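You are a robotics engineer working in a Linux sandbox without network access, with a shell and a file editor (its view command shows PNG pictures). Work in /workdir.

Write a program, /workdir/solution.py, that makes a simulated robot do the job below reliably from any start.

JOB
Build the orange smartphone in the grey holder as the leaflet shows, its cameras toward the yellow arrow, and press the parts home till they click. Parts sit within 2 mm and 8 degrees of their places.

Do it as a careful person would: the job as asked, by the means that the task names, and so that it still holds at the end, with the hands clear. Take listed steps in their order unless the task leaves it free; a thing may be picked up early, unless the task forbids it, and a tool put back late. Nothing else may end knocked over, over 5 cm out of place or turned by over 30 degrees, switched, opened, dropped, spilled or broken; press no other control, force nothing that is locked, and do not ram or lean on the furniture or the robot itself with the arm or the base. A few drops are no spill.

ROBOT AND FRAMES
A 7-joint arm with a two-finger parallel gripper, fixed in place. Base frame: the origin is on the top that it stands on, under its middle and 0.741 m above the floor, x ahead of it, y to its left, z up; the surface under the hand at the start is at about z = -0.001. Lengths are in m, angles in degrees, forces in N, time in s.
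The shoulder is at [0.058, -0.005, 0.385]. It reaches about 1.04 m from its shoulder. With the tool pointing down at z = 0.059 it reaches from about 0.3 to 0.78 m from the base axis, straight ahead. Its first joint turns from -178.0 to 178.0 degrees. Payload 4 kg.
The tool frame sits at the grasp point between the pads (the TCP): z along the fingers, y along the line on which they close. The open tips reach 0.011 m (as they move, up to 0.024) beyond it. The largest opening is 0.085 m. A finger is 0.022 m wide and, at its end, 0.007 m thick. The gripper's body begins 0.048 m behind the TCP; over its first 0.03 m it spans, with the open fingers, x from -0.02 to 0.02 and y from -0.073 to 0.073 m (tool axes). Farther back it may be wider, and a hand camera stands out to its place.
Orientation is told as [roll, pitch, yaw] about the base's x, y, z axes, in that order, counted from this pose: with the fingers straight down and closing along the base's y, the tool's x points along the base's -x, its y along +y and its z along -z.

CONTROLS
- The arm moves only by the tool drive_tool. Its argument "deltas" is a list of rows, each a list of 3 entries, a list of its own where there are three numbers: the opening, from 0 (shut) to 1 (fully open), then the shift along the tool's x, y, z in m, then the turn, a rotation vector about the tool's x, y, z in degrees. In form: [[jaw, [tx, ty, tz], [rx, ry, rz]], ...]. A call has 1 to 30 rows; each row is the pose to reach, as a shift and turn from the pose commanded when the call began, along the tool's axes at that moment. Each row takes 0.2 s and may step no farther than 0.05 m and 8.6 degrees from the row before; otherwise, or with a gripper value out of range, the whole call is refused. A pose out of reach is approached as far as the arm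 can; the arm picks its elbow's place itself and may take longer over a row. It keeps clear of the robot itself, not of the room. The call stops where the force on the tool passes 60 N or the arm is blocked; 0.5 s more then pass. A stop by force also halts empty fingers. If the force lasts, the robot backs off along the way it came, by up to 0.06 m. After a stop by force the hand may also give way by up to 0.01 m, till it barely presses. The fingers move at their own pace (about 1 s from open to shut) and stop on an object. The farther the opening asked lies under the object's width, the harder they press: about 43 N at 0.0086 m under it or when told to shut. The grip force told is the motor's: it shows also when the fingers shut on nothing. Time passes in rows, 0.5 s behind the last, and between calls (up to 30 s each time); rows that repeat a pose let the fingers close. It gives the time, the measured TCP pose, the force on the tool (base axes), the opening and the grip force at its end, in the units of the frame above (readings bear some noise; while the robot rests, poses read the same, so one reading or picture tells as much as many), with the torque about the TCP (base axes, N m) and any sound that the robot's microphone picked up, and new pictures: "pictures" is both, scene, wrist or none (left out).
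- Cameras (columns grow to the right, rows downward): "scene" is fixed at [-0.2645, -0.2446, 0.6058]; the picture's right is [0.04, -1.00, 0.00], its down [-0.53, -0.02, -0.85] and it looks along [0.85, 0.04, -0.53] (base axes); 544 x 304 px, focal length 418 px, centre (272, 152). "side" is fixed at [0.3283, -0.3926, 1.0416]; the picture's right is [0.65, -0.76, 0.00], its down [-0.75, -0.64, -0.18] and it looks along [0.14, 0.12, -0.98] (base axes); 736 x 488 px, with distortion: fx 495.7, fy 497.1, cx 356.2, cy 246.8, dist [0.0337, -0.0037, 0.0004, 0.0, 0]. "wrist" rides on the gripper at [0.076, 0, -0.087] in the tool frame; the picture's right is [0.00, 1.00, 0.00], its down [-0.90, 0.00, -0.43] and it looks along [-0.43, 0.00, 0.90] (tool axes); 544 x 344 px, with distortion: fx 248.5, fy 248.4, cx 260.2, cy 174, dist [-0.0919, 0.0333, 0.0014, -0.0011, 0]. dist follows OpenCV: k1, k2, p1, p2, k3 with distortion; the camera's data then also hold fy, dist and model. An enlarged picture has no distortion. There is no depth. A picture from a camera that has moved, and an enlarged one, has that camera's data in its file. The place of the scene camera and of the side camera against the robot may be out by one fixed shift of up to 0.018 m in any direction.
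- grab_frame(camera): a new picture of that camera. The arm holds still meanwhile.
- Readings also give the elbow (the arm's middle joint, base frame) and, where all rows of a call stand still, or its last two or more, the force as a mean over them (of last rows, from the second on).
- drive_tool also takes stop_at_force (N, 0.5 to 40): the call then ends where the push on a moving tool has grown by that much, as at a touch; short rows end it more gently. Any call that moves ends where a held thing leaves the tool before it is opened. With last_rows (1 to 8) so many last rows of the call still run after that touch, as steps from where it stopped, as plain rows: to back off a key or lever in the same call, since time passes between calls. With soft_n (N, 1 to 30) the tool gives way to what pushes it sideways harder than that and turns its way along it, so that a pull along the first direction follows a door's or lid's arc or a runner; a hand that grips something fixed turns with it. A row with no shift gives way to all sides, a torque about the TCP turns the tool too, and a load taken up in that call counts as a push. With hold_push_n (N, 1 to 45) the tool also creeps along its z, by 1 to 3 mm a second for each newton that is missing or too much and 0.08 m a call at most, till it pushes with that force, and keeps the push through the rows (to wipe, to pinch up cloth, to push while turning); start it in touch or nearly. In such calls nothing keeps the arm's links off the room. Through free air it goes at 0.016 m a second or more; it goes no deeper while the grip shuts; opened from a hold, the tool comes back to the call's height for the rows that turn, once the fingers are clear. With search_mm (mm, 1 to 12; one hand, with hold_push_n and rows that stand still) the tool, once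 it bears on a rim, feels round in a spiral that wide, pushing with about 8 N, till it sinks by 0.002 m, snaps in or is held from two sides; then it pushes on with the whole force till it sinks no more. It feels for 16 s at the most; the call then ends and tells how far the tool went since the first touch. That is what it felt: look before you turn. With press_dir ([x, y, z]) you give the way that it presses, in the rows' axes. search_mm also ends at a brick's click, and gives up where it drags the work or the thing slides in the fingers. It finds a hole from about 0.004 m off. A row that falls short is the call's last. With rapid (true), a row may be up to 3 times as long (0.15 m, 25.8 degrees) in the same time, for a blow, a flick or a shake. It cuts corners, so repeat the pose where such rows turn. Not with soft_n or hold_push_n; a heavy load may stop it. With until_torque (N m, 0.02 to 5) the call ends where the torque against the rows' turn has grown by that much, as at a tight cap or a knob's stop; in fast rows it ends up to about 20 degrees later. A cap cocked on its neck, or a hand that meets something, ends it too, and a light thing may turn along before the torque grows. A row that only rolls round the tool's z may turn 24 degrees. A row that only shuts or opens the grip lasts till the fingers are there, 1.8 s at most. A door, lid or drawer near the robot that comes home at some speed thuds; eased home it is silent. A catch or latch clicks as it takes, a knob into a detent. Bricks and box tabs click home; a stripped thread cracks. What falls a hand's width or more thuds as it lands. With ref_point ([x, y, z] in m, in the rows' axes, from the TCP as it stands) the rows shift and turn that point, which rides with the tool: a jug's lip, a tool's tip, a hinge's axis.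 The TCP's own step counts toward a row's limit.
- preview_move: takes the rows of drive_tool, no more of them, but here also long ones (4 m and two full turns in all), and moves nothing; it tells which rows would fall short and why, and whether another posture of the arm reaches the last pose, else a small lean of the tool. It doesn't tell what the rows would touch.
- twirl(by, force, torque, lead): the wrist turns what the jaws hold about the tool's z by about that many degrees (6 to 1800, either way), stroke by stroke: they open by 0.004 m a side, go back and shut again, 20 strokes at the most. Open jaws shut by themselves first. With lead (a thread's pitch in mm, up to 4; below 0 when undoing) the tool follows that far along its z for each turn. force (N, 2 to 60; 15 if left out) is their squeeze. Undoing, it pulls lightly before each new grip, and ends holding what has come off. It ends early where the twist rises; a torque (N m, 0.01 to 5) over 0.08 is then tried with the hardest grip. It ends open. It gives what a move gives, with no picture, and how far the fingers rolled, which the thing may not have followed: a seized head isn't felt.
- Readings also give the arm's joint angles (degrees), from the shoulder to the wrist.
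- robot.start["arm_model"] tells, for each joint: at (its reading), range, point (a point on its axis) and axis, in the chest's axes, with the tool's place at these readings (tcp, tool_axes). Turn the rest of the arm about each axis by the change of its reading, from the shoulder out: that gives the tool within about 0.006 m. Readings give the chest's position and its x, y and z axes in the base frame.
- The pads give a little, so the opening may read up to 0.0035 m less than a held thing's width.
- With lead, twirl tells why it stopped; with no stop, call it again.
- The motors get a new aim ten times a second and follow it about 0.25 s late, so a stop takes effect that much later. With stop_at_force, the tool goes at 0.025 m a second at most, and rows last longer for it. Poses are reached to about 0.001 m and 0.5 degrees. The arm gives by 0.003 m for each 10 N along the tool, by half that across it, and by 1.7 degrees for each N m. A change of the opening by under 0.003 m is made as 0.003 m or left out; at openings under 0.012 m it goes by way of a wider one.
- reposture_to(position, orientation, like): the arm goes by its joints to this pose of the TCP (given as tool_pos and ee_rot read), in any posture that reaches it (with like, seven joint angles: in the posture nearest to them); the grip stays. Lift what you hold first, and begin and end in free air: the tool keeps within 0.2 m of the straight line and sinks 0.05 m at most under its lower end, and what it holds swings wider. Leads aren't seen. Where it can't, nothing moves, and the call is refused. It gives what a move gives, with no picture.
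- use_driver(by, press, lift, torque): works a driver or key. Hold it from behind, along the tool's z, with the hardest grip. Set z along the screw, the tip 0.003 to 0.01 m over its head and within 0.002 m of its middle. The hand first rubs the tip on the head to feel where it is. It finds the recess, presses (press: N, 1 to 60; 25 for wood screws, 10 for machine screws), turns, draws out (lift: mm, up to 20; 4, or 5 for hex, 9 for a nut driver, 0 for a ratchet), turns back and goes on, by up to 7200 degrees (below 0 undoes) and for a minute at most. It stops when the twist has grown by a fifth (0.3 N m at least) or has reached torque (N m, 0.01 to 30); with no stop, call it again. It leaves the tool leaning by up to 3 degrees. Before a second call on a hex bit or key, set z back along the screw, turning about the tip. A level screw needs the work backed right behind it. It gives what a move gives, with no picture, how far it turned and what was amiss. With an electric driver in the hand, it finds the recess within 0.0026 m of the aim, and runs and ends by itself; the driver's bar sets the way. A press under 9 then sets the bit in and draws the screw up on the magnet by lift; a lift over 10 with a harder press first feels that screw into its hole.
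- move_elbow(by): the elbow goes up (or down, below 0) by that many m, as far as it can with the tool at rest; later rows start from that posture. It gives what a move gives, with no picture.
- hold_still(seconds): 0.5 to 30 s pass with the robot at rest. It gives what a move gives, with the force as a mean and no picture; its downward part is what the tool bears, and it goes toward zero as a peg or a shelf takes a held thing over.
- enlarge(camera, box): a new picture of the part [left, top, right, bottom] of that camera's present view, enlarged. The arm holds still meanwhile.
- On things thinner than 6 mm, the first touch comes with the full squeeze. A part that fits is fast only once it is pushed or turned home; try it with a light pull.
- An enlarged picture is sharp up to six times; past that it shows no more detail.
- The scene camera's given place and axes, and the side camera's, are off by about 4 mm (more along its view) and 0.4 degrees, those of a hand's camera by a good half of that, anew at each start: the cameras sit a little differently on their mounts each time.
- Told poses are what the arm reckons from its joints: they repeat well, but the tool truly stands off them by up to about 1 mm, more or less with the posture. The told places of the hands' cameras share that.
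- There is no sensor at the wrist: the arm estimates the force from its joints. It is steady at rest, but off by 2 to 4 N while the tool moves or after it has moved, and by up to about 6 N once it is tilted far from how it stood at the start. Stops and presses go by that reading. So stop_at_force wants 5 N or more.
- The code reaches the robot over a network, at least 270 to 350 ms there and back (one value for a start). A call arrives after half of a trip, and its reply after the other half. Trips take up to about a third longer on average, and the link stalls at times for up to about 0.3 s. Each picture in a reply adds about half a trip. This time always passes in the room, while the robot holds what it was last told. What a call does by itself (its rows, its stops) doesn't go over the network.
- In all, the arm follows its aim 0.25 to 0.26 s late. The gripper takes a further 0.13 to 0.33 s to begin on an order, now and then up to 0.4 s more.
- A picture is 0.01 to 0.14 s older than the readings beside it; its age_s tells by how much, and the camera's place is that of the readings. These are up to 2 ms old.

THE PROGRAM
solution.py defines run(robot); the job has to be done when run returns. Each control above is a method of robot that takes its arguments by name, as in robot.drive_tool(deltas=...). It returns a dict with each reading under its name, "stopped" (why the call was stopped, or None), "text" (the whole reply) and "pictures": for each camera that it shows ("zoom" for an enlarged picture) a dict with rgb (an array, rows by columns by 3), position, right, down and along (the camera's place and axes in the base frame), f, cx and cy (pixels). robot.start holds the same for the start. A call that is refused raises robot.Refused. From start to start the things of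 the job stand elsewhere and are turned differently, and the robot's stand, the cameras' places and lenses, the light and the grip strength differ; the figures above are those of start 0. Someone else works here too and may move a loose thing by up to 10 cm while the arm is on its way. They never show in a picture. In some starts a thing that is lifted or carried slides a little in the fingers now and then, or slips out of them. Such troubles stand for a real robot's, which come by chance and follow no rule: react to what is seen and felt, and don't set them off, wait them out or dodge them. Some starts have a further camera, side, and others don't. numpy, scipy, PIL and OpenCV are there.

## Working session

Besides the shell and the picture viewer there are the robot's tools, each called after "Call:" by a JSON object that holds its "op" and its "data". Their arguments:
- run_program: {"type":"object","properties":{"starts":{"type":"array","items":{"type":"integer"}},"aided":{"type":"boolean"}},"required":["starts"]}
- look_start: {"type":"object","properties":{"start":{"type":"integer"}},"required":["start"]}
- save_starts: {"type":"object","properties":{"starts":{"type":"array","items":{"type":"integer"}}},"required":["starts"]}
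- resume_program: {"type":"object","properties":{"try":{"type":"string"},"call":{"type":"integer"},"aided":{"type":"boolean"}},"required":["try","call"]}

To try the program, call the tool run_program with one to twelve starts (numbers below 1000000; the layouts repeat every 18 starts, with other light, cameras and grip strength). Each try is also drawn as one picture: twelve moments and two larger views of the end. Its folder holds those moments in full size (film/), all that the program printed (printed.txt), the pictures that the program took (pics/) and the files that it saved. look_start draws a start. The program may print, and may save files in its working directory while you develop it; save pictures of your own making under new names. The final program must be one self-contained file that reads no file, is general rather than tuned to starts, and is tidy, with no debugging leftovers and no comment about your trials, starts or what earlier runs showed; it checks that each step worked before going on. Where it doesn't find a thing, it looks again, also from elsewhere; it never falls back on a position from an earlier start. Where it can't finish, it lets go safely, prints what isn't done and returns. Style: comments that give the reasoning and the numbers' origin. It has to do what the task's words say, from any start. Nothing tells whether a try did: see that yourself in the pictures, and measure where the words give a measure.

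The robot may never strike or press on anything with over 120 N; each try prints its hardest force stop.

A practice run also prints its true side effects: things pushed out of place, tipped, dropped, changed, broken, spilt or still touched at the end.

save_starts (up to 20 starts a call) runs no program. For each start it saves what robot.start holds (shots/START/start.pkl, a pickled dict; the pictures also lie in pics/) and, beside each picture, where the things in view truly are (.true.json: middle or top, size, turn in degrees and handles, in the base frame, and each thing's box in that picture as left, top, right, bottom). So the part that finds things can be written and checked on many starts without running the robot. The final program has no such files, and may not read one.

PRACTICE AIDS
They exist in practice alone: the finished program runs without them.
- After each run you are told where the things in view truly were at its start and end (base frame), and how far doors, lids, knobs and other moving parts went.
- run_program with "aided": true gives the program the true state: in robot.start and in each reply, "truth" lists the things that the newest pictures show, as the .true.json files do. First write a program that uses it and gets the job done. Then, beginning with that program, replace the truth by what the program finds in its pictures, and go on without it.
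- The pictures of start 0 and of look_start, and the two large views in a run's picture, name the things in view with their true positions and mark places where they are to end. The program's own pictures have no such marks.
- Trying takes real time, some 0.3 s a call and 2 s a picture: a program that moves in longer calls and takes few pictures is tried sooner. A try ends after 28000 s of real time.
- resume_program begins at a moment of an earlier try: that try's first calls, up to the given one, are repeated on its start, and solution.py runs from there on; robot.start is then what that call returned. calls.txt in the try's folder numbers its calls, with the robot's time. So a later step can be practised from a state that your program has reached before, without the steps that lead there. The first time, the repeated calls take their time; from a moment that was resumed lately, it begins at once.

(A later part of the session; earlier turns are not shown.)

```bash
cd /workdir && sed -n 331,640p src/6_job.py
```

```text
    def check_hold(self, view, lifted=True):
        """Measures how the part sits in the hand. The pads centre it, but not along their width."""
        arm, hold = self.arm, self.hold
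        planned = inv(hold.grip.T)
        guess = arm.T @ planned @ flattened(hold.grip.T @ hold.taken)
        for sighting in spot(view, hold.part, guess, 5, 3, HELD):
            T = sighting.T
            # In one picture a slide down the pads looks like a shift along them, but a carried part slides down.
            if lifted and apart(T, guess) > 0.4:
                lower = (fit(hold.part, [view], view.slide(T, T[2, 3] - by), HELD)[0] for by in np.arange(0, 3.5, 0.2))
                T = min(lower, key=lambda P: apart(P, guess))
            T = inv(arm.T) @ T
            if sighting.score > 0.3 and abs(T[1, 3] - planned[1, 3]) < 1 and arm.opening > hold.grip.width - 2:
                hold.T = T
                return
        self.dazzled.append(arm.T)
        raise Trouble(f"the {hold.part.name} does not sit in the fingers")

    def let_go(self):
        arm, hold = self.arm, self.hold
        self.at[hold.part], self.hold = arm.T @ hold.T, None
        arm.grip(hold.grip.width + 2 * PLAY - 1)
        # A part that is tipped topples toward the hand, which therefore backs off along the fingers.
        back = hold.grip.side + 9 + hold.part.size.max() / 2 * (tilt_of(arm.T) > 45)
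        arm.drive(line(arm.T, arm.T @ level(z=-back) if tilt_of(arm.T) > 45 else raised(arm.T, back), 10))

    def can_turn_over(self, T):
        """Whether a hand that leans all the way could take something from about T."""
        hands = (T @ Grip(0, np.eye(4), shift, OVER[0], 0).T for shift in (-10, 10))
        return all(self.reaches(hand) and self.bench.roomy(hand, None) for hand in hands)

    def lay_aside(self):
        """Lays the held part on bare table, where the hand can take it again as it likes."""
        arm, bench, hold, part = self.arm, self.bench, self.hold, self.hold.part
        turning = hold.release == OVER[1]
        hand = pose(turn=(0, next(self.tosses) if turning and part.size.max() < 30 else hold.release, 0)) @ DOWN
        corners = carry(hand @ hold.T, bench.shape(part).corners())
        body = np.vstack([carry(inv(hold.grip.T), hold.grip.points), HULL + (0, 0, 3)])
        extent = np.ptp(corners, axis=0)
        # It topples from its lowest edge, and then takes up more room on that side.
        fall = np.hypot(extent[0], extent[2]) - extent[0]
        way = np.sign(corners[:, 0].mean() - corners[corners[:, 2].argmin(), 0])
        hand = level(*-corners.mean(0)[:2] - (way * fall / 2, 0), -min(*corners[:, 2], *carry(hand, body)[:, 2])) @ hand
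        half = (extent + (fall, 0, 0)) / 2 + (12 if part.size.max() > 80 else 22)
        footprint = lattice(np.eye(4), 7, 1 / 7).reshape(-1, 3) * half
        still_overturned = bench.shape(part) is part.overturned[0] and not turning

        def fits(place):
            return (self.reaches(place @ hand) and bench.bare(carry(place, footprint)).all()
                    and (-26 < hold.release < 46 or bench.roomy(place @ hand, None))
                    and (not still_overturned or self.can_turn_over(place)))

        points = carry(self.at[HOLDER], [(x, y, 0) for x in range(-300, 401, 15) for y in range(-300, 141, 15)])
        places = [arm.upright(*point, twist) @ DOWN for point in points[bench.bare(points)]
                  if arm.leeway(raised(arm.upright(*point), 25)) > 25 for twist in range(-125, 126, 25)]
        places.sort(key=lambda place: apart(place, arm.T) + 2 * abs(arm.twist(place @ DOWN) - arm.twist(arm.T)))
        places = list(itertools.islice(filter(fits, places), 40))
        if not places:
            raise Trouble(f"there is no room to lay the {part.name} down")
        place = min(places, key=lambda place: bench.doubts(place @ hand))
        arm.travel(raised(place @ hand, 14), bench.table + CARRY + fall)
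        arm.touch(14 if turning else 24)  # the camera is not to touch
        rolled = arm.opening < hold.grip.width - 2
        self.let_go()
        if rolled or abs(hold.release - hold.grip.lean) > 40 or tilt_of(self.at[part]) > 5:
            bench.note(part, part, place)  # it has toppled, and how is left to the next look
            bench.fallen.add(part)

    def locate(self, base, view):
        """Measures the thing that a part goes onto. What is built on it helps, though each part may sit a little off."""
        if base is HOLDER:  # which is screwed down
            return
        base = FRAME if base is MAIN_BOARD else base  # too little of the board shows beside a shield
        on_it = [step for step in STEPS if step.part in self.at and step.base in (base, MAIN_BOARD) and step.part is not base]
        things = [base] + [step.part for step in on_it if step in self.built and base is FRAME]
        views = [view.behind([step.part.box(self.at[step.part], 0.6) for step in on_it if step.part is not thing])
                 for thing in things]
        seats = [inv(self.at[base]) @ self.at[thing] for thing in things]

        def measure(guess):
            def sights(x):
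                moves = [level(dx, dy, 0, yaw) for dx, dy, yaw in x.reshape(-1, 3)]
                return [(view, thing, guess @ moves[0] @ seat @ move)
                        for view, thing, seat, move in zip(views, things, seats, [np.eye(4)] + moves[1:])]

            x, shares = adjust(sights, [1, 1, 1] + [0.12, 0.12, 0.6] * (len(things) - 1), reaches([view], guess, 1.2))
            return sum(np.square(shares)), sights(x)[0][2]

        # The frame has 1.5 mm of play in the holder, and a fit may stick on the wrong one of two near edges.
        score, T = max((measure(self.at[base] @ level(*shift)) for shift in ((0, 0), (1, 1), (1, -1), (-1, 1), (-1, -1))),
                       key=lambda result: result[0] * 0.8 ** apart(result[1], self.at[base]))
        if score < 0.1:
            raise Trouble(f"the {base.name} is not where it was")
        self.at[base] = T
        for step in self.built:
            if step.part not in (base, FRAME):
                self.at[step.part] = self.seat(step)

    def place(self, step):
        arm, hold, part = self.arm, self.hold, step.part

        def aim():
            there = raised(self.seat(step), step.hover)
            fingers = carry(there @ inv(hold.T) @ inv(hold.grip.T), hold.grip.points)
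            return raised(there, max(self.bench.overlap(fingers, part) + 0.35, 0))

        hidden = part is COVER  # it hides the frame, which is therefore measured from beside it
        self.travel(arm.within_reach(raised(aim(), 7) @ inv(hold.T) @ level(0, 75 * hidden, -20 * hidden)))
        if hidden:
            view = arm.look(carry(self.at[step.base], step.base.corners(3)))
            self.locate(step.base, view.behind([part.box(arm.T @ hold.T, 1)]))
            arm.move(raised(aim(), 7) @ inv(hold.T))
        for k in range(10):
            view = arm.look(carry(aim(), part.corners(24)))
            self.check_hold(view)
            if not hidden:
                self.locate(step.base, view.behind([part.box(arm.T @ hold.T, 1)]))
            # The seats leave 0.3 mm all round, and the bevels a little more.
            miss = abs(carry(inv(aim()) @ arm.T @ hold.T, part.corners()) - part.corners()).max(0)
            if arm.bears() or k and miss[:2].max() < 0.22 + 0.02 * k and miss[2] < 0.6 + 0.1 * k:
                break
            goal, corners = aim() @ inv(hold.T), carry(hold.T, part.corners())
            arm.jog(goal, corners, (0.13, 0.13, 0.35), lift=4.5)
            arm.settle(goal, corners, (0.3, 0.3, 0.35), lift=4.5)
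        if step.hover > step.release + 2:
            arm.touch(step.hover - step.release)
        self.let_go()

    def look_down_on(self, thing, T):
        """A picture from almost straight above; the larger the thing, the farther up and aside the fingers go."""
        arm, size = self.arm, thing.size.max()
        arm.jaw = 0
        over = level(*T[:2, 3], self.bench.table + CARRY + 0.55 * max(size - 25, 0), yaw_of(arm.T)) @ DOWN
        if tilt_of(arm.T) > 15 or abs(arm.twist(over)) > 165 or apart(arm.T, over) > 150:
            over = arm.upright(*over[:3, 3], np.clip(arm.twist(arm.T), -120, 120))
        self.travel(arm.within_reach(over @ level(-45)))
        return arm.look(carry(T, thing.corners(max(20 - size / 8, 5))))

    def inspect(self, step):
        """Measures a part near its seat; returns how far its middle, and its worst corner, are from their places."""
        part, seat = step.part, self.seat(step)
        self.at[part] = seat
        for again in (False, True):
            view = self.bench.examine(part) if again else self.look_down_on(part, seat)
            sightings = spot(view, part, raised(seat, max(step.proud, 0.5)), 10, 25, FLAT)
            if sightings and sightings[0].score > (SURE if again else LIKELY):
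                break
        else:
            self.bench.fallen.add(part)
            raise Trouble(f"the {part.name} does not lie flat at its seat")
        self.bench.note(part, part, flattened(sightings[0].T))
        if part is not COVER:
            self.locate(step.base, view)
        miss = inv(self.seat(step)) @ self.at[part]
        return norm(miss[:2, 3]), abs(carry(miss, part.corners()) - part.corners())[:, :2].max()

    def put_finger_on(self, part, T, turns=90, aside=7.0):
        """Touches a part that lies at about T, at most `aside` from its middle; returns how much higher it truly lies."""
        arm, top = self.arm, FLOOR if part is FRAME else part.height
        stances = [(shift, 0) for shift in np.linspace(-aside, aside, 2 * int(aside / 3) + 1)] + [(0, 20), (0, 40)]
        grips = [Grip(0, level(yaw=yaw), *stance, top, top) for yaw in range(0, 360, turns) for stance in stances]
        hand = T @ min(grips, key=lambda g: (
            999 * (not self.reaches(T @ g.T)) + 5 * max(self.bench.overlap(carry(T, g.points), part) + 1.9, 0)
            + abs(g.shift) / 20 + g.lean + abs(arm.twist(T @ g.T) - arm.twist(arm.T)) / 200)).T
        return self.feel(hand, 3)

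    def nudge(self, step, wiggle):
        """Drags a part to its seat under a fingertip."""
        arm, T = self.arm, self.at[step.part]
        self.put_finger_on(step.part, T)
        seat, start = self.seat(step), raised(arm.T, -BEAR)
        end = raised(seat, T[2, 3] - seat[2, 3]) @ inv(T) @ start
        circle = [level(0.9 * np.cos(t), 0.9 * np.sin(t)) @ end for t in np.repeat(np.linspace(0, 2 * np.pi, 7), 2)]
        arm.drive([start, start] + line(start, end, 0.7, 2)[:22] + [end], rest=1)
        if wiggle:
            arm.drive(circle + [end])
        arm.rise(12)

    def press(self, step, clicks):
        """Presses a part with the shut fingers; returns whether it is home. `clicks` were heard before its own."""
        arm, part, seat = self.arm, step.part, self.seat(step)
        proud = self.put_finger_on(part, raised(seat, 1.4)) + 1.4
        start, sent, clicked = arm.T, np.zeros(3), False
        if part is FRAME and abs(proud) < 1:
            self.at[FRAME][2, 3] = seat[2, 3] + proud
        # A catch needs up to 45 N, and clicks half way in, so one more step follows. A loose part is only made sure of.
        with contextlib.suppress(Trouble):  # the robot's force limit may end the press early
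            while not clicked and arm.force[2] < (52 if step.proud else 12) and sent[2] > -38:
                clicked = arm.clicks > clicks
                # The joints give so that the tips drift sideways as they press; each step takes that back.
                move = np.append(start[:2, 3] - arm.T[:2, 3] + arm.force[:2] / 8, -3 if arm.force[2] < 40 else -2)
                arm.drive([pose(move) @ arm.T], rest=1)
                sent += move
        relieved = pose(-sent) @ arm.T
        arm.drive(line(arm.T, relieved, 8) + [raised(relieved, 8)])
        return arm.clicks > clicks or proud < 0.6

    def seat_part(self, step):
        """Gets a part that lies at its seat home."""
        arm, clicks, play, misses = self.arm, self.arm.clicks, 1.0 * (step.part is FRAME), []
        while True:
            middle, corner = self.inspect(step)
            if (arm.clicks > clicks or middle < 0.8 + play and corner < 1.0 + play) and self.press(step, clicks):
                break
            if len(misses) > 3 or len(misses) > 1 and middle > max(1.5, 0.8 * misses[-2]):
                self.bench.fallen.add(step.part)
                raise Trouble(f"the {step.part.name} does not go home as it lies")
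            self.nudge(step, wiggle=bool(misses) or middle < 0.8)
            misses.append(middle)
        self.built.append(step)
        if arm.clicks > clicks:
            self.clicked.append(step)
            self.at[step.part] = self.seat(step)

    def audit(self):
        """Parts without a catch may have been jolted out of their pockets; any that look so are seated again."""
        def score(step, view):
            seat = self.seat(step)
            return max([s.score for s in spot(view, step.part, seat, 3, 6, FLAT) if apart(s.T, seat) < 1.2], default=0)

        view = self.look_down_on(FRAME, self.at[FRAME])
        self.locate(FRAME, view)
        loose = [step for step in STEPS[:0:-1]
                 if step in self.built and step not in self.clicked and not self.bench.covered(step.part)]
        # A part that leans on its pocket's wall may look right from above, so before the cover goes on all are felt.
        if any(step not in self.built for step in STEPS if COVER not in (step.part, step.base)):
            # In the wide picture an empty pocket may pass for a steel part.
            loose = [step for step in loose if score(step, view) < 0.85
                     and score(step, self.arm.look(carry(self.seat(step), step.part.corners(16)))) < LIKELY]
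        for step in loose:
            self.built.remove(step)
            self.seat_part(step)

    def lies_at_seat(self, step):
        miss = inv(self.seat(step)) @ self.at[step.part]
        return norm(miss[:2, 3]) < 9 and abs(yaw_of(miss)) < 25 and step.part not in self.bench.fallen

    def fit_part(self, step):
        if step.part not in self.at:
            self.bench.search(step.part)
        if not self.lies_at_seat(step):
            self.pick(step)
            if not self.hold.direct:
                self.lay_aside()
                return
            self.place(step)
        self.seat_part(step)
        if step.base in (FRAME, MAIN_BOARD) and step.part is not COVER:
            self.audit()

    def recover(self):
        """Gets the hand empty and clear after a step that went wrong."""
        arm, hold = self.arm, self.hold
        if hold and hold.part in self.at:
            self.hold = None
            arm.grip(hold.grip.width + 2 * PLAY)
        elif hold and not arm.holds():
            self.hold = None
            self.bench.lose(hold.part, arm.T @ hold.T)
        arm.move(arm.within_reach(self.above(arm.T)))
        if self.hold:
            self.lay_aside()

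    def attempt(self, action, *arguments):
        """Returns whether an action went through; if not, the hand is left clear for the next one."""
        try:
            if self.hold:
                self.recover()
            action(*arguments)
            return True
        except Trouble as trouble:
            print(trouble)
        with contextlib.suppress(Trouble):
            self.recover()
        return False

    def build(self):
        if not any(self.attempt(self.prepare) for _ in range(3)):
            raise Trouble("the work could not be made out")
        tries = dict.fromkeys(STEPS, 0)
        while len(self.built) < len(STEPS):
            step = next(step for step in STEPS if step not in self.built)
            tries[step] += 1
            if tries[step] > 30:  # each go at turning a part over may take three
                raise Trouble(f"the {step.part.name} does not go in")
            self.attempt(self.fit_part, step)

    def withdraw(self):
        """Sets down whatever is still in the hand, and takes the hand away."""
        arm = self.arm
        if self.hold:
            arm.touch(arm.T[2, 3] - self.bench.table)
            self.let_go()
        arm.move(arm.within_reach(raised(arm.T, max(200 - arm.T[2, 3], 0))))


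def run(robot):
    job = Job(robot)
    for stage in (job.build, job.withdraw):
        try:
            stage()
        except Trouble as trouble:
            print(f"Stopping: {trouble}.")
    missing = [step.part.name for step in STEPS if step not in job.built]
    print(f"Not fitted: {', '.join(missing)}." if missing else "The phone is built.")
```

```bash
cd /workdir && cat src/1_geometry.py src/2_kit.py
```

```text
"""Builds the orange smartphone in its holder, in the leaflet's order.

Lengths are in mm and angles in degrees; poses are 4 x 4 matrices in the base frame.
"""
import contextlib
import copy
import functools
import itertools
from dataclasses import dataclass

import cv2
import numpy as np
from scipy.ndimage import binary_fill_holes
from scipy.spatial.transform import Rotation


class Trouble(Exception):
    """A step did not work out."""


# ------------------------------------------------------------------ geometry

DOWN = np.diag([-1.0, 1.0, -1.0, 1.0])  # the tool's axes at roll = pitch = yaw = 0
inv = np.linalg.inv
norm = np.linalg.norm


def pose(place=(0, 0, 0), turn=(0, 0, 0)):
    T = np.eye(4)
    T[:3, :3] = cv2.Rodrigues(np.radians(np.asarray(turn, float)))[0]
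    T[:3, 3] = place
    return T


def level(x=0.0, y=0.0, z=0.0, yaw=0.0):
    return pose((x, y, z), (0, 0, yaw))


def carry(T, points):
    return np.asarray(points) @ T[:3, :3].T + T[:3, 3]


def turn_of(T):
    return Rotation.from_matrix(T[:3, :3]).as_rotvec(degrees=True)


def yaw_of(T):
    return np.degrees(np.arctan2(-T[0, 1], T[1, 1]))


def tilt_of(T):
    return np.degrees(np.arccos(min(1.0, abs(T[2, 2]))))


def flattened(T):
    return level(*T[:3, 3], yaw_of(T))


def wrap(angle, period=360.0):
    return (angle + period / 2) % period - period / 2


def apart(A, B):
    """Distance between two poses as seen from above."""
    return norm(A[:2, 3] - B[:2, 3])


# ------------------------------------------------------------------- the kit
# Sizes, patterns and colours are measured on enlarged pictures of the kit. A model's
# origin is the middle of its underside; +y is the end that goes toward the arrow.

STEEL, WHITE, BLACK, SLATE = (150, 150, 148), (185, 185, 180), (45, 45, 48), (100, 103, 112)
GOLD, COPPER, RED, ORANGE = (175, 138, 48), (170, 98, 52), (165, 45, 42), (195, 72, 42)
GREEN, BLUE, LENS, INK = (45, 108, 62), (40, 62, 120), (45, 55, 105), (15, 17, 27)
TABLE = (82, 114, 95)


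@dataclass
class Face:
    """A level rounded rectangle of one colour.

    Where a wall has the colour of the face above it, the edge that shows is the wall's
    foot. `near` and `far` give that height for the sides toward and away from the camera.
    """
    colour: tuple
    w: float
    h: float
    z: float
    r: float = 0.0
    x: float = 0.0
    y: float = 0.0
    near: float = None
    far: float = None
    exact: bool = True  # whether the outline is true to the thing

    def depth(self, points):
        """How far points lie inside the outline (negative outside)."""
        d = abs(points[..., :2] - (self.x, self.y)) - (self.w / 2 - self.r, self.h / 2 - self.r)
        return self.r - norm(np.maximum(d, 0), axis=-1) - np.minimum(d.max(-1), 0)

    def outline(self, step):
        """Rows of x, y, outward normal, near height and far height along the outline."""
        a, b, rows = self.w / 2 - self.r, self.h / 2 - self.r, []

        def spread(half):
            n = int(np.ceil(2 * half / step)) if half > 0.35 else 0
            return ((np.arange(n) + 0.5) * 2 / max(n, 1) - 1) * half

        for s in (1, -1):
            rows += [(u, s * self.h / 2, 0, s) for u in spread(a)]
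            rows += [(s * self.w / 2, u, s, 0) for u in spread(b)]
        if self.r > 1.2 or not rows:
            n = 4 * int(np.ceil(2 * self.r / step))
            for t in (np.arange(n) + 0.5) * 2 * np.pi / n:
                c, s = np.cos(t), np.sin(t)
                rows.append((np.sign(c) * a + self.r * c, np.sign(s) * b + self.r * s, c, s))
        heights = [self.z if z is None else z for z in (self.near, self.far)]
        return np.array([(x + self.x, y + self.y, nx, ny, *heights) for x, y, nx, ny in rows])


def disc(colour, d, z, **more):
    return Face(colour, d, d, z, d / 2, **more)


def grid(colour, w, h, z, xs, ys, **more):
    return [Face(colour, w, h, z, x=x, y=y, **more) for x in xs for y in ys]


class Model:
    """How a thing looks from above: faces painted one over the other."""

    def __init__(self, name, height, folds, faces, rim=True, behind=None, legs=0.0, bevel=0.0):
        self.name, self.faces, self.height, self.behind = name, faces, height, behind
        self.legs = legs  # a bracket is a thin plate on two legs of this height, at its ends along x
        self.folds = folds  # it looks the same after 1/folds of a turn; 0 if it is round
        self.size = np.array([2 * max(abs(f.x) + f.w / 2 for f in faces),
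                              2 * max(abs(f.y) + f.h / 2 for f in faces)])
        self.colours = np.array([f.colour for f in faces] + [behind or BLACK], float)
        outlines = [f.outline(np.sqrt(self.size.prod()) / 40 + 0.4) for f in faces if f.exact]
        edges = np.vstack(outlines)
        inner, outer = (self.face_at(edges[:, :2] + s * edges[:, 2:4]) for s in (-0.1, 0.1))
        step = self.colours[outer] - self.colours[inner]
        keep = np.where(outer < 0, rim, step.any(1))
        # The colour step across an edge is known, except at the rim, where anything may lie behind.
        # Metal brightens and darkens with the light, so of a small step only the change of hue counts.
        step -= step.mean(1, keepdims=True) * (abs(step.mean(1, keepdims=True)) < 40)
        known = ((outer >= 0) | bool(behind)) & (norm(step, axis=1) > 10)
        step *= (known / np.maximum(norm(step, axis=1), 1))[:, None]
        edges[:, :2] -= bevel * edges[:, 2:4]
        self.edges, self.steps = edges[keep], step[keep]
        self.widths = np.repeat([min(f.w, f.h) for f in faces if f.exact], [len(o) for o in outlines])[keep]
        # Points away from all edges, with the face that each lies on, for comparing colours.
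        points = (np.random.default_rng(0).random((300, 2)) - 0.5) * self.size
        index, clear = self.face_at(points), np.min([abs(f.depth(points)) for f in faces], 0)
        keep = (index >= 0) & (clear > 0.2 + self.size.min() / 100)
        self.patches = np.c_[points, self.height_at(points)][keep], index[keep]

    @functools.lru_cache(maxsize=None)
    def blurred(self, blur):
        """The colours at the patches when details are smeared over `blur` mm."""
        points, own = self.patches
        index = self.face_at(points[:, None, :2] + blur * np.random.default_rng(0).normal(size=(24, 2)))
        return self.colours[np.where(index < 0, own[:, None], index)].mean(1)

    def overturned(self):
        """The plain shapes that a fallen part may show: on its back and, if it is stout, on a side."""
        body, (w, h), t = self.faces[0], self.size, self.height
        folds = 2 if self.folds == 1 else self.folds
        bevel = 0.25 * (body.colour in (STEEL, GOLD, COPPER))  # a bright face ends where its bevel begins
        back = Face(body.colour, w, h, t - self.legs - 0.3, body.r, near=body.near if t > 5 else None)
        return [Model(self.name, t, folds, [back], behind=self.behind, legs=self.legs, bevel=bevel)] + [
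            Model(self.name, high, 2, [Face(body.colour, long + 0.5 - 1.2 * min(body.r, 3), t - 0.2, high - 0.4)], bevel=bevel)
            for long, high in {(w, h), (h, w)} if high < 6 * t]

    def face_at(self, points):
        index = np.full(points.shape[:-1], -1)
        for k, face in enumerate(self.faces):
            index[face.depth(points) > 0] = k
        return index

    def height_at(self, points):
        return np.array([face.z for face in self.faces] + [-np.inf])[self.face_at(points)]

    def corners(self, margin=0.0):
        x, y = self.size / 2 + margin
        return np.array(list(itertools.product((-x, x), (-y, y), (0, self.height))))

    def box(self, T, margin=0.0):
        corners = self.corners(margin)
        return T, corners[0], corners[-1]


FLOOR, RIM = 2.4, 3.8  # heights of the frame's pocket floors and of the walls between them

JACK = Model("headphone jack", 4.2, 2, [
    Face(GREEN, 7, 14, 4.0, 0.8), *grid(GOLD, 1.5, 2.2, 4.2, (-2, 2), (-4, 0, 4))])
EARPIECE = Model("earpiece", 3.4, 2, [Face(STEEL, 15, 9, 3.1, 0.8), Face(BLACK, 12, 6, 3.4, 1.5)])
FRONT_CAMERA = Model("front camera", 4.0, 4, [
    Face(GOLD, 9, 9, 3.7, 0.8), disc(BLACK, 6.4, 4), disc(LENS, 1.4, 4)])
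REAR_CAMERA = Model("rear camera", 5.0, 4, [
    Face(STEEL, 12, 12, 4.6, 0.8), disc(BLACK, 9.4, 5), disc(LENS, 2, 5)])
MOTOR = Model("vibration motor", 3.4, 0, [disc(STEEL, 9.9, 3.1), disc(RED, 8, 3.4)])
CARD_READER = Model("memory card reader", 3.2, 2, [
    Face(STEEL, 11, 14, 2.9, 0.8), *grid(GOLD, 0.8, 8, 3.2, np.arange(-3.5, 4, 1.4), (0,))])
SIM_READER = Model("sim reader", 3.2, 2, [
    Face(STEEL, 11, 24, 2.9, 0.8), *grid(BLACK, 2, 4, 3.2, (-2.4, 2.4), (-7, 0, 7))])
SPEAKER = Model("loudspeaker", 4.2, 2, [
    Face(BLACK, 19, 15, 3.9, 1.5, near=0.5), Face(SLATE, 14, 10, 4.2, 2)])
PORT_BOARD = Model("charging port board", 4.2, 1, [
    Face(GREEN, 28, 15, 1.5, 1, near=0.8), Face(STEEL, 8.8, 7, 4.2, 0.8, 2.6, -4, exact=False),
    Face(BLACK, 8, 3.4, 2.6, 0, -8, 3.7, near=1.6),
    *[Face(STEEL, 0.8, 1.5, 1.6, x=x, y=y) for x, y in ((-2.67, 5.5), (4.9, 5.25), (-9.87, -1.15))],
    *[Face(STEEL, 1.5, 0.8, 1.6, x=x, y=y) for x, y in ((5.33, 3.52), (-9.24, 0.52), (-6.97, -5.69), (-5.67, 0))]])
MAIN_BOARD = Model("main board", 2.6, 1, [
    Face(BLUE, 50, 22, 2.6, 1), Face(WHITE, 3.8, 13.2, 2.6, x=21.6),
    Face(GOLD, 14.55, 16.55, 1.6, 0.8, 11, near=2.6), Face(BLUE, 12.5, 14.5, 1.6, 0.5, 11),
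    Face(GOLD, 24.55, 16.55, 1.6, 0.8, -10.5, near=2.6), Face(BLUE, 22.5, 14.5, 1.6, 0.5, -10.5),
    Face(BLACK, 8, 9, 1.6, x=11), Face(BLACK, 11, 11, 1.6, x=-13), Face(BLACK, 5, 7, 1.6, x=-3.5, y=2)])
SMALL_SHIELD = Model("small shield", 2.8, 2, [
    Face(COPPER, 14, 16, 2.5, 0.6), *grid(BLACK, 1, 1, 2.8, (-3.5, 3.5), (-4, 0, 4), r=0.5)])
LARGE_SHIELD = Model("large shield", 2.8, 2, [
    Face(STEEL, 24, 16, 2.5, 0.6), *grid(BLACK, 1, 1, 2.8, (-6, 6), (-4, 0, 4), r=0.5)])
BATTERY = Model("battery", 4.6, 1, [
    Face(BLACK, 40, 57, 4.2, 1.5, near=0.5), Face(WHITE, 38, 49, 4.6, 0.5, y=-3),
    Face(COPPER, 38, 5.6, 4.6, y=24.9)], rim=False)  # its black rim does not show on the frame
WIDE_BRACKET = Model("wide bracket", 4.8, 2, [
    Face(BLACK, 53.2, 21, 4.6, near=3.8), Face(SLATE, 40, 14, 4.8)], legs=3.6)
NARROW_BRACKET = Model("narrow bracket", 4.2, 2, [
    Face(STEEL, 52.6, 14, 4.2), *grid(GOLD, 40, 1.4, 4.2, (0,), (-3, 3))], legs=3.0)
COVER = Model("orange cover", 7.8, 1, [
    Face(ORANGE, 59, 126, 7.8, 8, near=0), disc(GOLD, 8, 6.8, y=26),
    disc(BLACK, 10, 7.1, x=-18, y=51)], behind=SLATE)  # all else is less orange
COVER_PATCH = Model("patch of the cover", 7.8, 0, [disc(ORANGE, 7, 7.8)])
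SENSOR = Model("fingerprint sensor", 2.8, 0, [disc(STEEL, 11.8, 2.5), disc(WHITE, 10, 2.8, exact=False)])
# In some light the sensor's steel is as bright as its white face. Only the edge between them tells its top from its back.
SENSOR_FACE = Model("sensor's face", 2.8, 0, [disc(STEEL, 11.8, 2.5), disc(WHITE, 10, 2.8)], rim=False)
GLASS = Model("camera glass", 2.8, 4, [
    Face(STEEL, 15, 15, 2.5, 1.5), Face(INK, 13, 13, 2.8, 1), disc(LENS, 7, 2.8)])

# The middles of the frame's pockets, which are 0.3 mm wider all round than their parts.
POCKETS = {JACK: (22, 50), EARPIECE: (-2, 53), FRONT_CAMERA: (12, 53), REAR_CAMERA: (-18, 51),
           MOTOR: (21, -32), CARD_READER: (21, -16), SIM_READER: (21, 6), SPEAKER: (15, -50),
           PORT_BOARD: (-10.5, -50), MAIN_BOARD: (0, 31.5), BATTERY: (-6.5, -10.5)}
FRAME = Model("frame", RIM, 1, [
    Face(STEEL, 59, 126, FLOOR, 8), Face(BLACK, 56.4, 123.4, RIM, 6.7, near=FLOOR),
    *[Face(STEEL, *(part.size + 0.6), FLOOR, 0 if part.folds else 5.3, x, y, near=RIM)
      for part, (x, y) in POCKETS.items()]], rim=False)  # its shiny rim shows several edges

# The holder's bed carries the frame. The arrow is drawn as a disc inside its triangle.
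PLATE, BED = 10.2, 24.0
SCREW_HEADS = grid(WHITE, 7.6, 7.6, PLATE + 1, (-42.5, 42.5), (-79, 79), r=3.8)
HOLDER = Model("holder", BED, 1, [
    Face(SLATE, 101, 174, PLATE, 6, near=0), Face(BLACK, 45, 134, BED, near=PLATE),
    *grid(BLACK, 67, 16, BED + 3, (0,), (-59, 59), near=PLATE), *SCREW_HEADS,
    disc(GOLD, 13, BED, y=75, exact=False)])
ARROW = Model("arrow", BED, 0, [disc(GOLD, 10, BED)])
HOLDER_BOXES = [  # round the plate, the bed, the corner blocks and the arrow
    ((-50.5, -87, 0), (50.5, 87, PLATE + 1)), ((-22.5, -67, 0), (22.5, 67, BED)),
    *[((x - 5.5, y - 8, 0), (x + 5.5, y + 8, BED + 3.9)) for x in (-28, 28) for y in (-59, 59)],
    *[((-half, 69, 0), (half, 88 - 1.2 * half, BED)) for half in (4, 7, 10, 13)]]

# The sides of the two shut fingers as the wrist camera sees them, with the slit between the pads.
FINGERS = Model("fingers", 0, 2, [Face(SLATE, 11.2, 33.8, 0), Face(BLACK, 1.6, 33.8, 0)])


@dataclass(eq=False)
class Step:
    """A part, what it goes onto, and its seat there."""
    part: Model
    base: Model
    seat: np.ndarray
    proud: float = 0.0  # how far a catch holds it above its seat until it is pressed; 0 if it drops in
    walls: float = 1.6  # how high above the seat something is in its way

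    @property
    def release(self):
        """A catch takes hold of its part from 3.6 mm down. Were the part still in the fingers, the frame would shake."""
        return 4.4 * bool(self.proud)

    @property
    def hover(self):
        """The height above the seat at which the part is lined up."""
        return max(self.walls + 0.35, self.release)


def pocket(part, proud=0.0, **more):
    return Step(part, FRAME, level(*POCKETS[part], FLOOR), proud, **more)


# The leaflet's steps 2 to 12, one to a line. Within a line, the order leaves room for the fingers.
STEPS = [
    Step(FRAME, HOLDER, level(z=BED), walls=6),
    pocket(JACK), pocket(EARPIECE),
    pocket(FRONT_CAMERA, 1.4), pocket(REAR_CAMERA, 1.4),
    pocket(MOTOR), pocket(CARD_READER), pocket(SIM_READER),
    pocket(PORT_BOARD, 1.4), pocket(SPEAKER),
    pocket(MAIN_BOARD, 1.4, walls=5.2),  # the fingers reach below it, and have to stay above the jack
    Step(LARGE_SHIELD, MAIN_BOARD, level(-10.5, 0, 1.8), 1.2), Step(SMALL_SHIELD, MAIN_BOARD, level(11, 0, 1.8), 1.2),
    pocket(BATTERY, 1.4, walls=4.2),
    *[Step(bracket, FRAME, level(0, y, RIM), 1.4, walls=4.6) for bracket, y in ((WIDE_BRACKET, 31.5), (NARROW_BRACKET, -50))],
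    Step(COVER, FRAME, level(z=FLOOR), 1.4, walls=7),
    Step(SENSOR, COVER, level(0, 26, 6.8), 1.2), Step(GLASS, COVER, level(-18, 51, 6.8), 1.2)]
```

```bash
cd /workdir && cat src/4_arm.py; cat dev/build.sh
```

```text
# ------------------------------------------------------------------- the arm

OPEN, PAD = 85.0, 11.0  # the widest opening, and half a finger's width
SWEEP = 360.0  # the TCP's height for a change of posture, in which the hand may swing 200 mm wide and 50 mm down


def fingertip(opening):
    """How far the tips reach beyond the TCP; they swing on links 57.5 mm long, and give when pressed together."""
    return np.sqrt(57.5 ** 2 - (opening / 2 - 5.5) ** 2) - 33.4 - 0.3 * (opening < 1)


def line(A, B, step=40.0, turn=8.0):
    """Poses from A (left out) to B, one for each row."""
    shift, turning = B[:3, 3] - A[:3, 3], turn_of(inv(A) @ B)
    n = int(max(norm(shift) / step, norm(turning) / turn)) + 1
    return [pose(shift * k / n) @ A @ pose(turn=turning * k / n) for k in range(1, n + 1)]


def raised(T, by):
    return level(z=by) @ T


class Arm:
    """Moves the tool and takes pictures with the wrist camera."""

    def __init__(self, robot):
        self.robot, self.jaw, self.clicks = robot, OPEN, 0
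        start = robot.start
        self.read(start)
        self.lens = start["pictures"]["wrist"]
        self.mount, self.gains = inv(self.T) @ told_pose(self.lens), white_balance(self.lens["rgb"])
        joints = (np.array(start["arm_model"]["point"]) @ start["chest axes"] + start["chest position"]) * 1000
        self.shoulder = np.append(joints[0, :2], joints[1, 2])
        self.links = norm(np.diff([joints[1], joints[3], joints[5], self.T[:3, 3]], axis=0), axis=1)
        upper, fore, _ = self.links
        # The wrist's distance from the shoulder with the elbow almost folded, and almost straight.
        bends = np.radians([start["arm_model"]["range"][3][1] - 1, 16])
        self.spans = np.sqrt(upper ** 2 + fore ** 2 + 2 * upper * fore * np.cos(bends))

    def read(self, reply):
        self.T = pose(np.array(reply["tool_pos"]) * 1000)
        self.T[:3, :3] = Rotation.from_euler("xyz", reply["ee_rot"], degrees=True).as_matrix() @ DOWN[:3, :3]
        self.opening, self.squeeze, self.stopped = reply["opening"] * 1000, reply["gripper_force"], reply["stopped"]
        self.joints, self.force = np.array(reply["joint angles"]), np.array(reply["contact_force"])
        heard = str(reply.get("heard"))
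        self.clicks += heard.count("snap") + heard.count("click") - heard.count("pop")  # a catch pops as it lets go

    def command(self, control, may_stop=False, **arguments):
        try:
            self.read(getattr(self.robot, control)(**arguments))
        except self.robot.Refused as refusal:
            raise Trouble(f"the robot refused: {refusal}") from refusal
        if self.stopped and not may_stop:
            raise Trouble(f"the arm {self.stopped}")

    def holds(self):
        return self.opening > 0.6 and self.squeeze > 8

    def bears(self):
        return self.force[2] > 9  # the estimate may be off by 6 N

    def wrist(self, T):
        return carry(T, (0, 0, -self.links[2])) - self.shoulder

    def heading(self, T):
        """The yaw at which the last joint is in the middle of its range (the camera faces outward)."""
        x, y, _ = self.wrist(T)
        return np.degrees(np.arctan2(y, x)) + 180

    def twist(self, T):
        return wrap(yaw_of(T) - self.heading(T))

    def leeway(self, T):
        """How far a pose is within reach. At any height, the wrist also has to stay clear of the arm's column."""
        wrist = self.wrist(T)
        return min(norm(wrist[:2]) - self.spans[0], self.spans[1] - norm(wrist))

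    def bend(self, T):
        """How far the wrist is bent in a pose, with the elbow up."""
        (upper, fore, _), wrist = self.links, self.wrist(T)
        span = norm(wrist)
        slope = np.arcsin(wrist[2] / span) - np.arccos(min((span ** 2 + fore ** 2 - upper ** 2) / (2 * span * fore), 1))
        return np.degrees(np.arccos(np.append(wrist[:2] / norm(wrist[:2]) * np.cos(slope), np.sin(slope)) @ T[:3, 2]))

    def within_reach(self, T):
        wrist = self.wrist(T)
        radius = np.clip(norm(wrist[:2]), self.spans[0], np.sqrt(self.spans[1] ** 2 - wrist[2] ** 2))
        return level(*wrist[:2] * (radius / norm(wrist[:2]) - 1)) @ T

    def upright(self, x, y, z, twist=0.0):
        return level(x, y, z, self.heading(level(x, y) @ DOWN) + twist) @ DOWN

    def drive(self, poses, rest=3, **options):
        """Rows count from the measured pose, so that a call that fell short does not mislead the next.

        The arm lags behind its aim, so the last pose is held for `rest` more rows before it is read.
        """
        steps = [inv(self.T) @ T for T in poses + poses[-1:] * rest]
        rows = [[self.jaw / OPEN, (S[:3, 3] / 1000).tolist(), turn_of(S).tolist()] for S in steps]
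        self.command("drive_tool", bool(options), deltas=rows, **options)

    def is_at(self, T, slack):
        miss = inv(self.T) @ T
        return norm(miss[:3, 3]) < slack and norm(turn_of(miss)) < slack / 2

    def follow(self, poses):
        """Drives along a path through free air; returns whether the arm kept to it."""
        for k in range(0, len(poses), 25):
            path = [self.T] + line(self.T, poses[k], 48, 8.5) + poses[k + 1:k + 25]
            self.drive(path[1:])
            if norm(self.force) > 13:  # twice what the estimate may be off by
                back = path[np.argmin([norm((T - self.T)[:3, 3]) for T in path[1:]])::-1][:4]
                self.drive(line(self.T, back[0]) + back[1:])
                raise Trouble("the hand met something")
            if not self.is_at(path[-1], 12):
                return False
        return True

    def move(self, T, step=40.0):
        for _ in range(3):
            self.follow(line(self.T, T, step))
            if self.is_at(T, 2.5):
                return
        raise Trouble("the arm does not get to its aim")

    def rise(self, by):
        self.drive(line(self.T, raised(self.T, by), 10))

    def grip(self, opening):
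        self.jaw = float(np.clip(opening, 0, OPEN))
        self.drive([self.T], rest=0)

    def travel(self, goal, height):
        """Goes up, across at `height` and down to the goal, turning the way that the last joint allows."""
        A, B = (self.within_reach(raised(T, max(height - T[2, 3], 0))) for T in (self.T, goal))
        wound = self.joints[4] + self.joints[6]
        twist = wound + wrap(self.twist(A) - wound)
        turning = self.heading(B) - self.heading(A) + self.twist(B) - twist
        leans = [turn_of(level(yaw=-yaw_of(T)) @ T @ DOWN) for T in (A, B)]
        change = leans[1] - leans[0]
        way = np.linspace(0, 1, int(max(apart(A, B) / 30, (abs(turning) + min(norm(change), 15)) / 8)) + 2)
        shares = [(t, t) for t in way]
        if norm(change) > 15:  # a leaning hand sweeps wide, so the way is made at the least lean
            least = np.clip(-leans[0] @ change / (change @ change), 0, 1)
            lean = np.linspace(0, 1, int(norm(change) / 6) + 2)
            shares = [(0, s) for s in lean[lean < least]] + [(t, least) for t in way] + [(1, s) for s in lean[lean > least]]
        across = [self.within_reach(level(*A[:3, 3] * (1 - t) + B[:3, 3] * t, yaw_of(A) + turning * t)
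                                    @ pose(turn=leans[0] * (1 - s) + leans[1] * s) @ DOWN) for t, s in shares]
        path = [T for ends in zip([self.T, A] + across, [A] + across) for T in line(*ends, turn=8.4)]
        # The elbow and the wrist drift round over many moves; they are put back while the hand is empty.
        if not self.follow(path) or not self.holds() and (abs(self.joints[2]) > 40 or abs(self.joints[4]) > 100):
            self.reposture(self.within_reach(raised(B, SWEEP - B[2, 3])))
        if not self.is_at(goal, 2.5):
            self.move(goal)

    def reposture(self, T):
        if self.T[2, 3] < T[2, 3] - 5:
            self.follow(line(self.T, self.within_reach(raised(self.T, T[2, 3] - self.T[2, 3]))))
        angles = Rotation.from_matrix((T @ DOWN)[:3, :3]).as_euler("xyz", degrees=True)
        with contextlib.suppress(self.robot.Refused):  # the posture that the arm has may still do
            self.read(self.robot.reposture_to(position=(T[:3, 3] / 1000).tolist(), orientation=angles.tolist(),
                                              like=[self.heading(T) - 180, 45, 0, 95, 0, 40, self.twist(T)]))

    def jog(self, goal, points, slack, lift=0.0):
        """One try at bringing points that ride with the tool within `slack` (x, y, z) of their goal.

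        The arm ignores steps under a millimetre, and after a larger one it lands some 0.25 mm long
        or short. So it rises by `lift`, steps to and fro along each axis that is still off,
        and comes back. Returns whether it had to.
        """
        here = carry(self.T, points)
        misses = carry(goal, points) - here
        move, middle = misses.mean(0), here.mean(0)
        off = abs(move) > slack
        askew = (abs(misses - move) > np.maximum(slack, 0.2)).any()
        if not (askew or off.any()):
            return False
        move *= off * np.where(abs(move) > 0.9, 1, 0.7)  # small misses are partly chance
        there = pose(middle + move, askew * 0.8 * turn_of(goal @ inv(self.T))) @ pose(-middle) @ self.T
        if askew or off[:2].any():
            over = raised(there, lift)
            aside = pose(1.6 * off) @ over @ level(yaw=1.2 * askew)
            path = [over] * bool(lift) + line(raised(self.T, lift), aside) + [aside, over, over]
        else:
            path = [raised(there, 1.6)] * 2
        self.drive(path + [there])
        return True

    def settle(self, goal, points, slack, lift=0.0):
        """Jogs until the goal is met, the hand bears on something, or what it holds gives way."""
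        opening = self.opening
        for k in range(12):
            if self.bears() or self.opening < opening - 2 or not self.jog(goal, points, np.multiply(slack, 1 + k / 10), lift):
                return

    def touch(self, depth, force=6.0):
        """Sinks slowly until something bears; returns whether it did."""
        self.drive(line(self.T, raised(self.T, -depth), max(1.0, depth / 29)), rest=0, stop_at_force=force)
        return bool(self.stopped)

    def fingers(self):
        """Boxes round the pads, their backs and their links."""
        half, tip, boxes = self.opening / 2, fingertip(self.opening), []
        for T in (self.T, self.T @ level(yaw=180)):
            boxes += [(T, np.array([-12, half - 0.2, tip - 40]), np.array([12, half + 8, tip + 0.5])),
                      (T, np.array([-9, half + 6, tip - 40]), np.array([9, half + 17, tip - 4])),
                      (T, np.array([-20, max(half - 6, min(half, 9)), -80]), np.array([20, half + 50, tip - 38]))]
        return boxes

    def look(self, points=None):
        """A picture of the given points, as large as it gets, or of the whole view."""
        camera, size = self.T @ self.mount, np.array(self.lens["rgb"].shape[1::-1])
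        low, high = np.zeros(2), size
        if points is not None:
            q = carry(inv(camera), points)
            pixels = (self.lens["cx"], self.lens["cy"]) + self.lens["f"] * q[:, :2] / np.maximum(q[:, 2:], 1)
            low, high = np.clip([pixels.min(0), pixels.max(0)], 0, size)
        extent = size * max(((high - low) / size).max(), 1 / 6)
        corner = np.clip((low + high - extent) / 2, 0, size - extent)
        reply = self.robot.enlarge(camera="wrist", box=[int(v) for v in (*corner, *(corner + extent))])
        return View(reply["pictures"]["zoom"], camera, self.fingers(), self.gains)

#!/bin/bash
# build.sh final | dev [extra.py]
cd /workdir
if [ "$1" = final ]; then cat src/*.py > solution.py; else cat src/*.py $2 dev/wrap.py > solution.py; fi
python3 -m py_compile solution.py && wc -l solution.py
```

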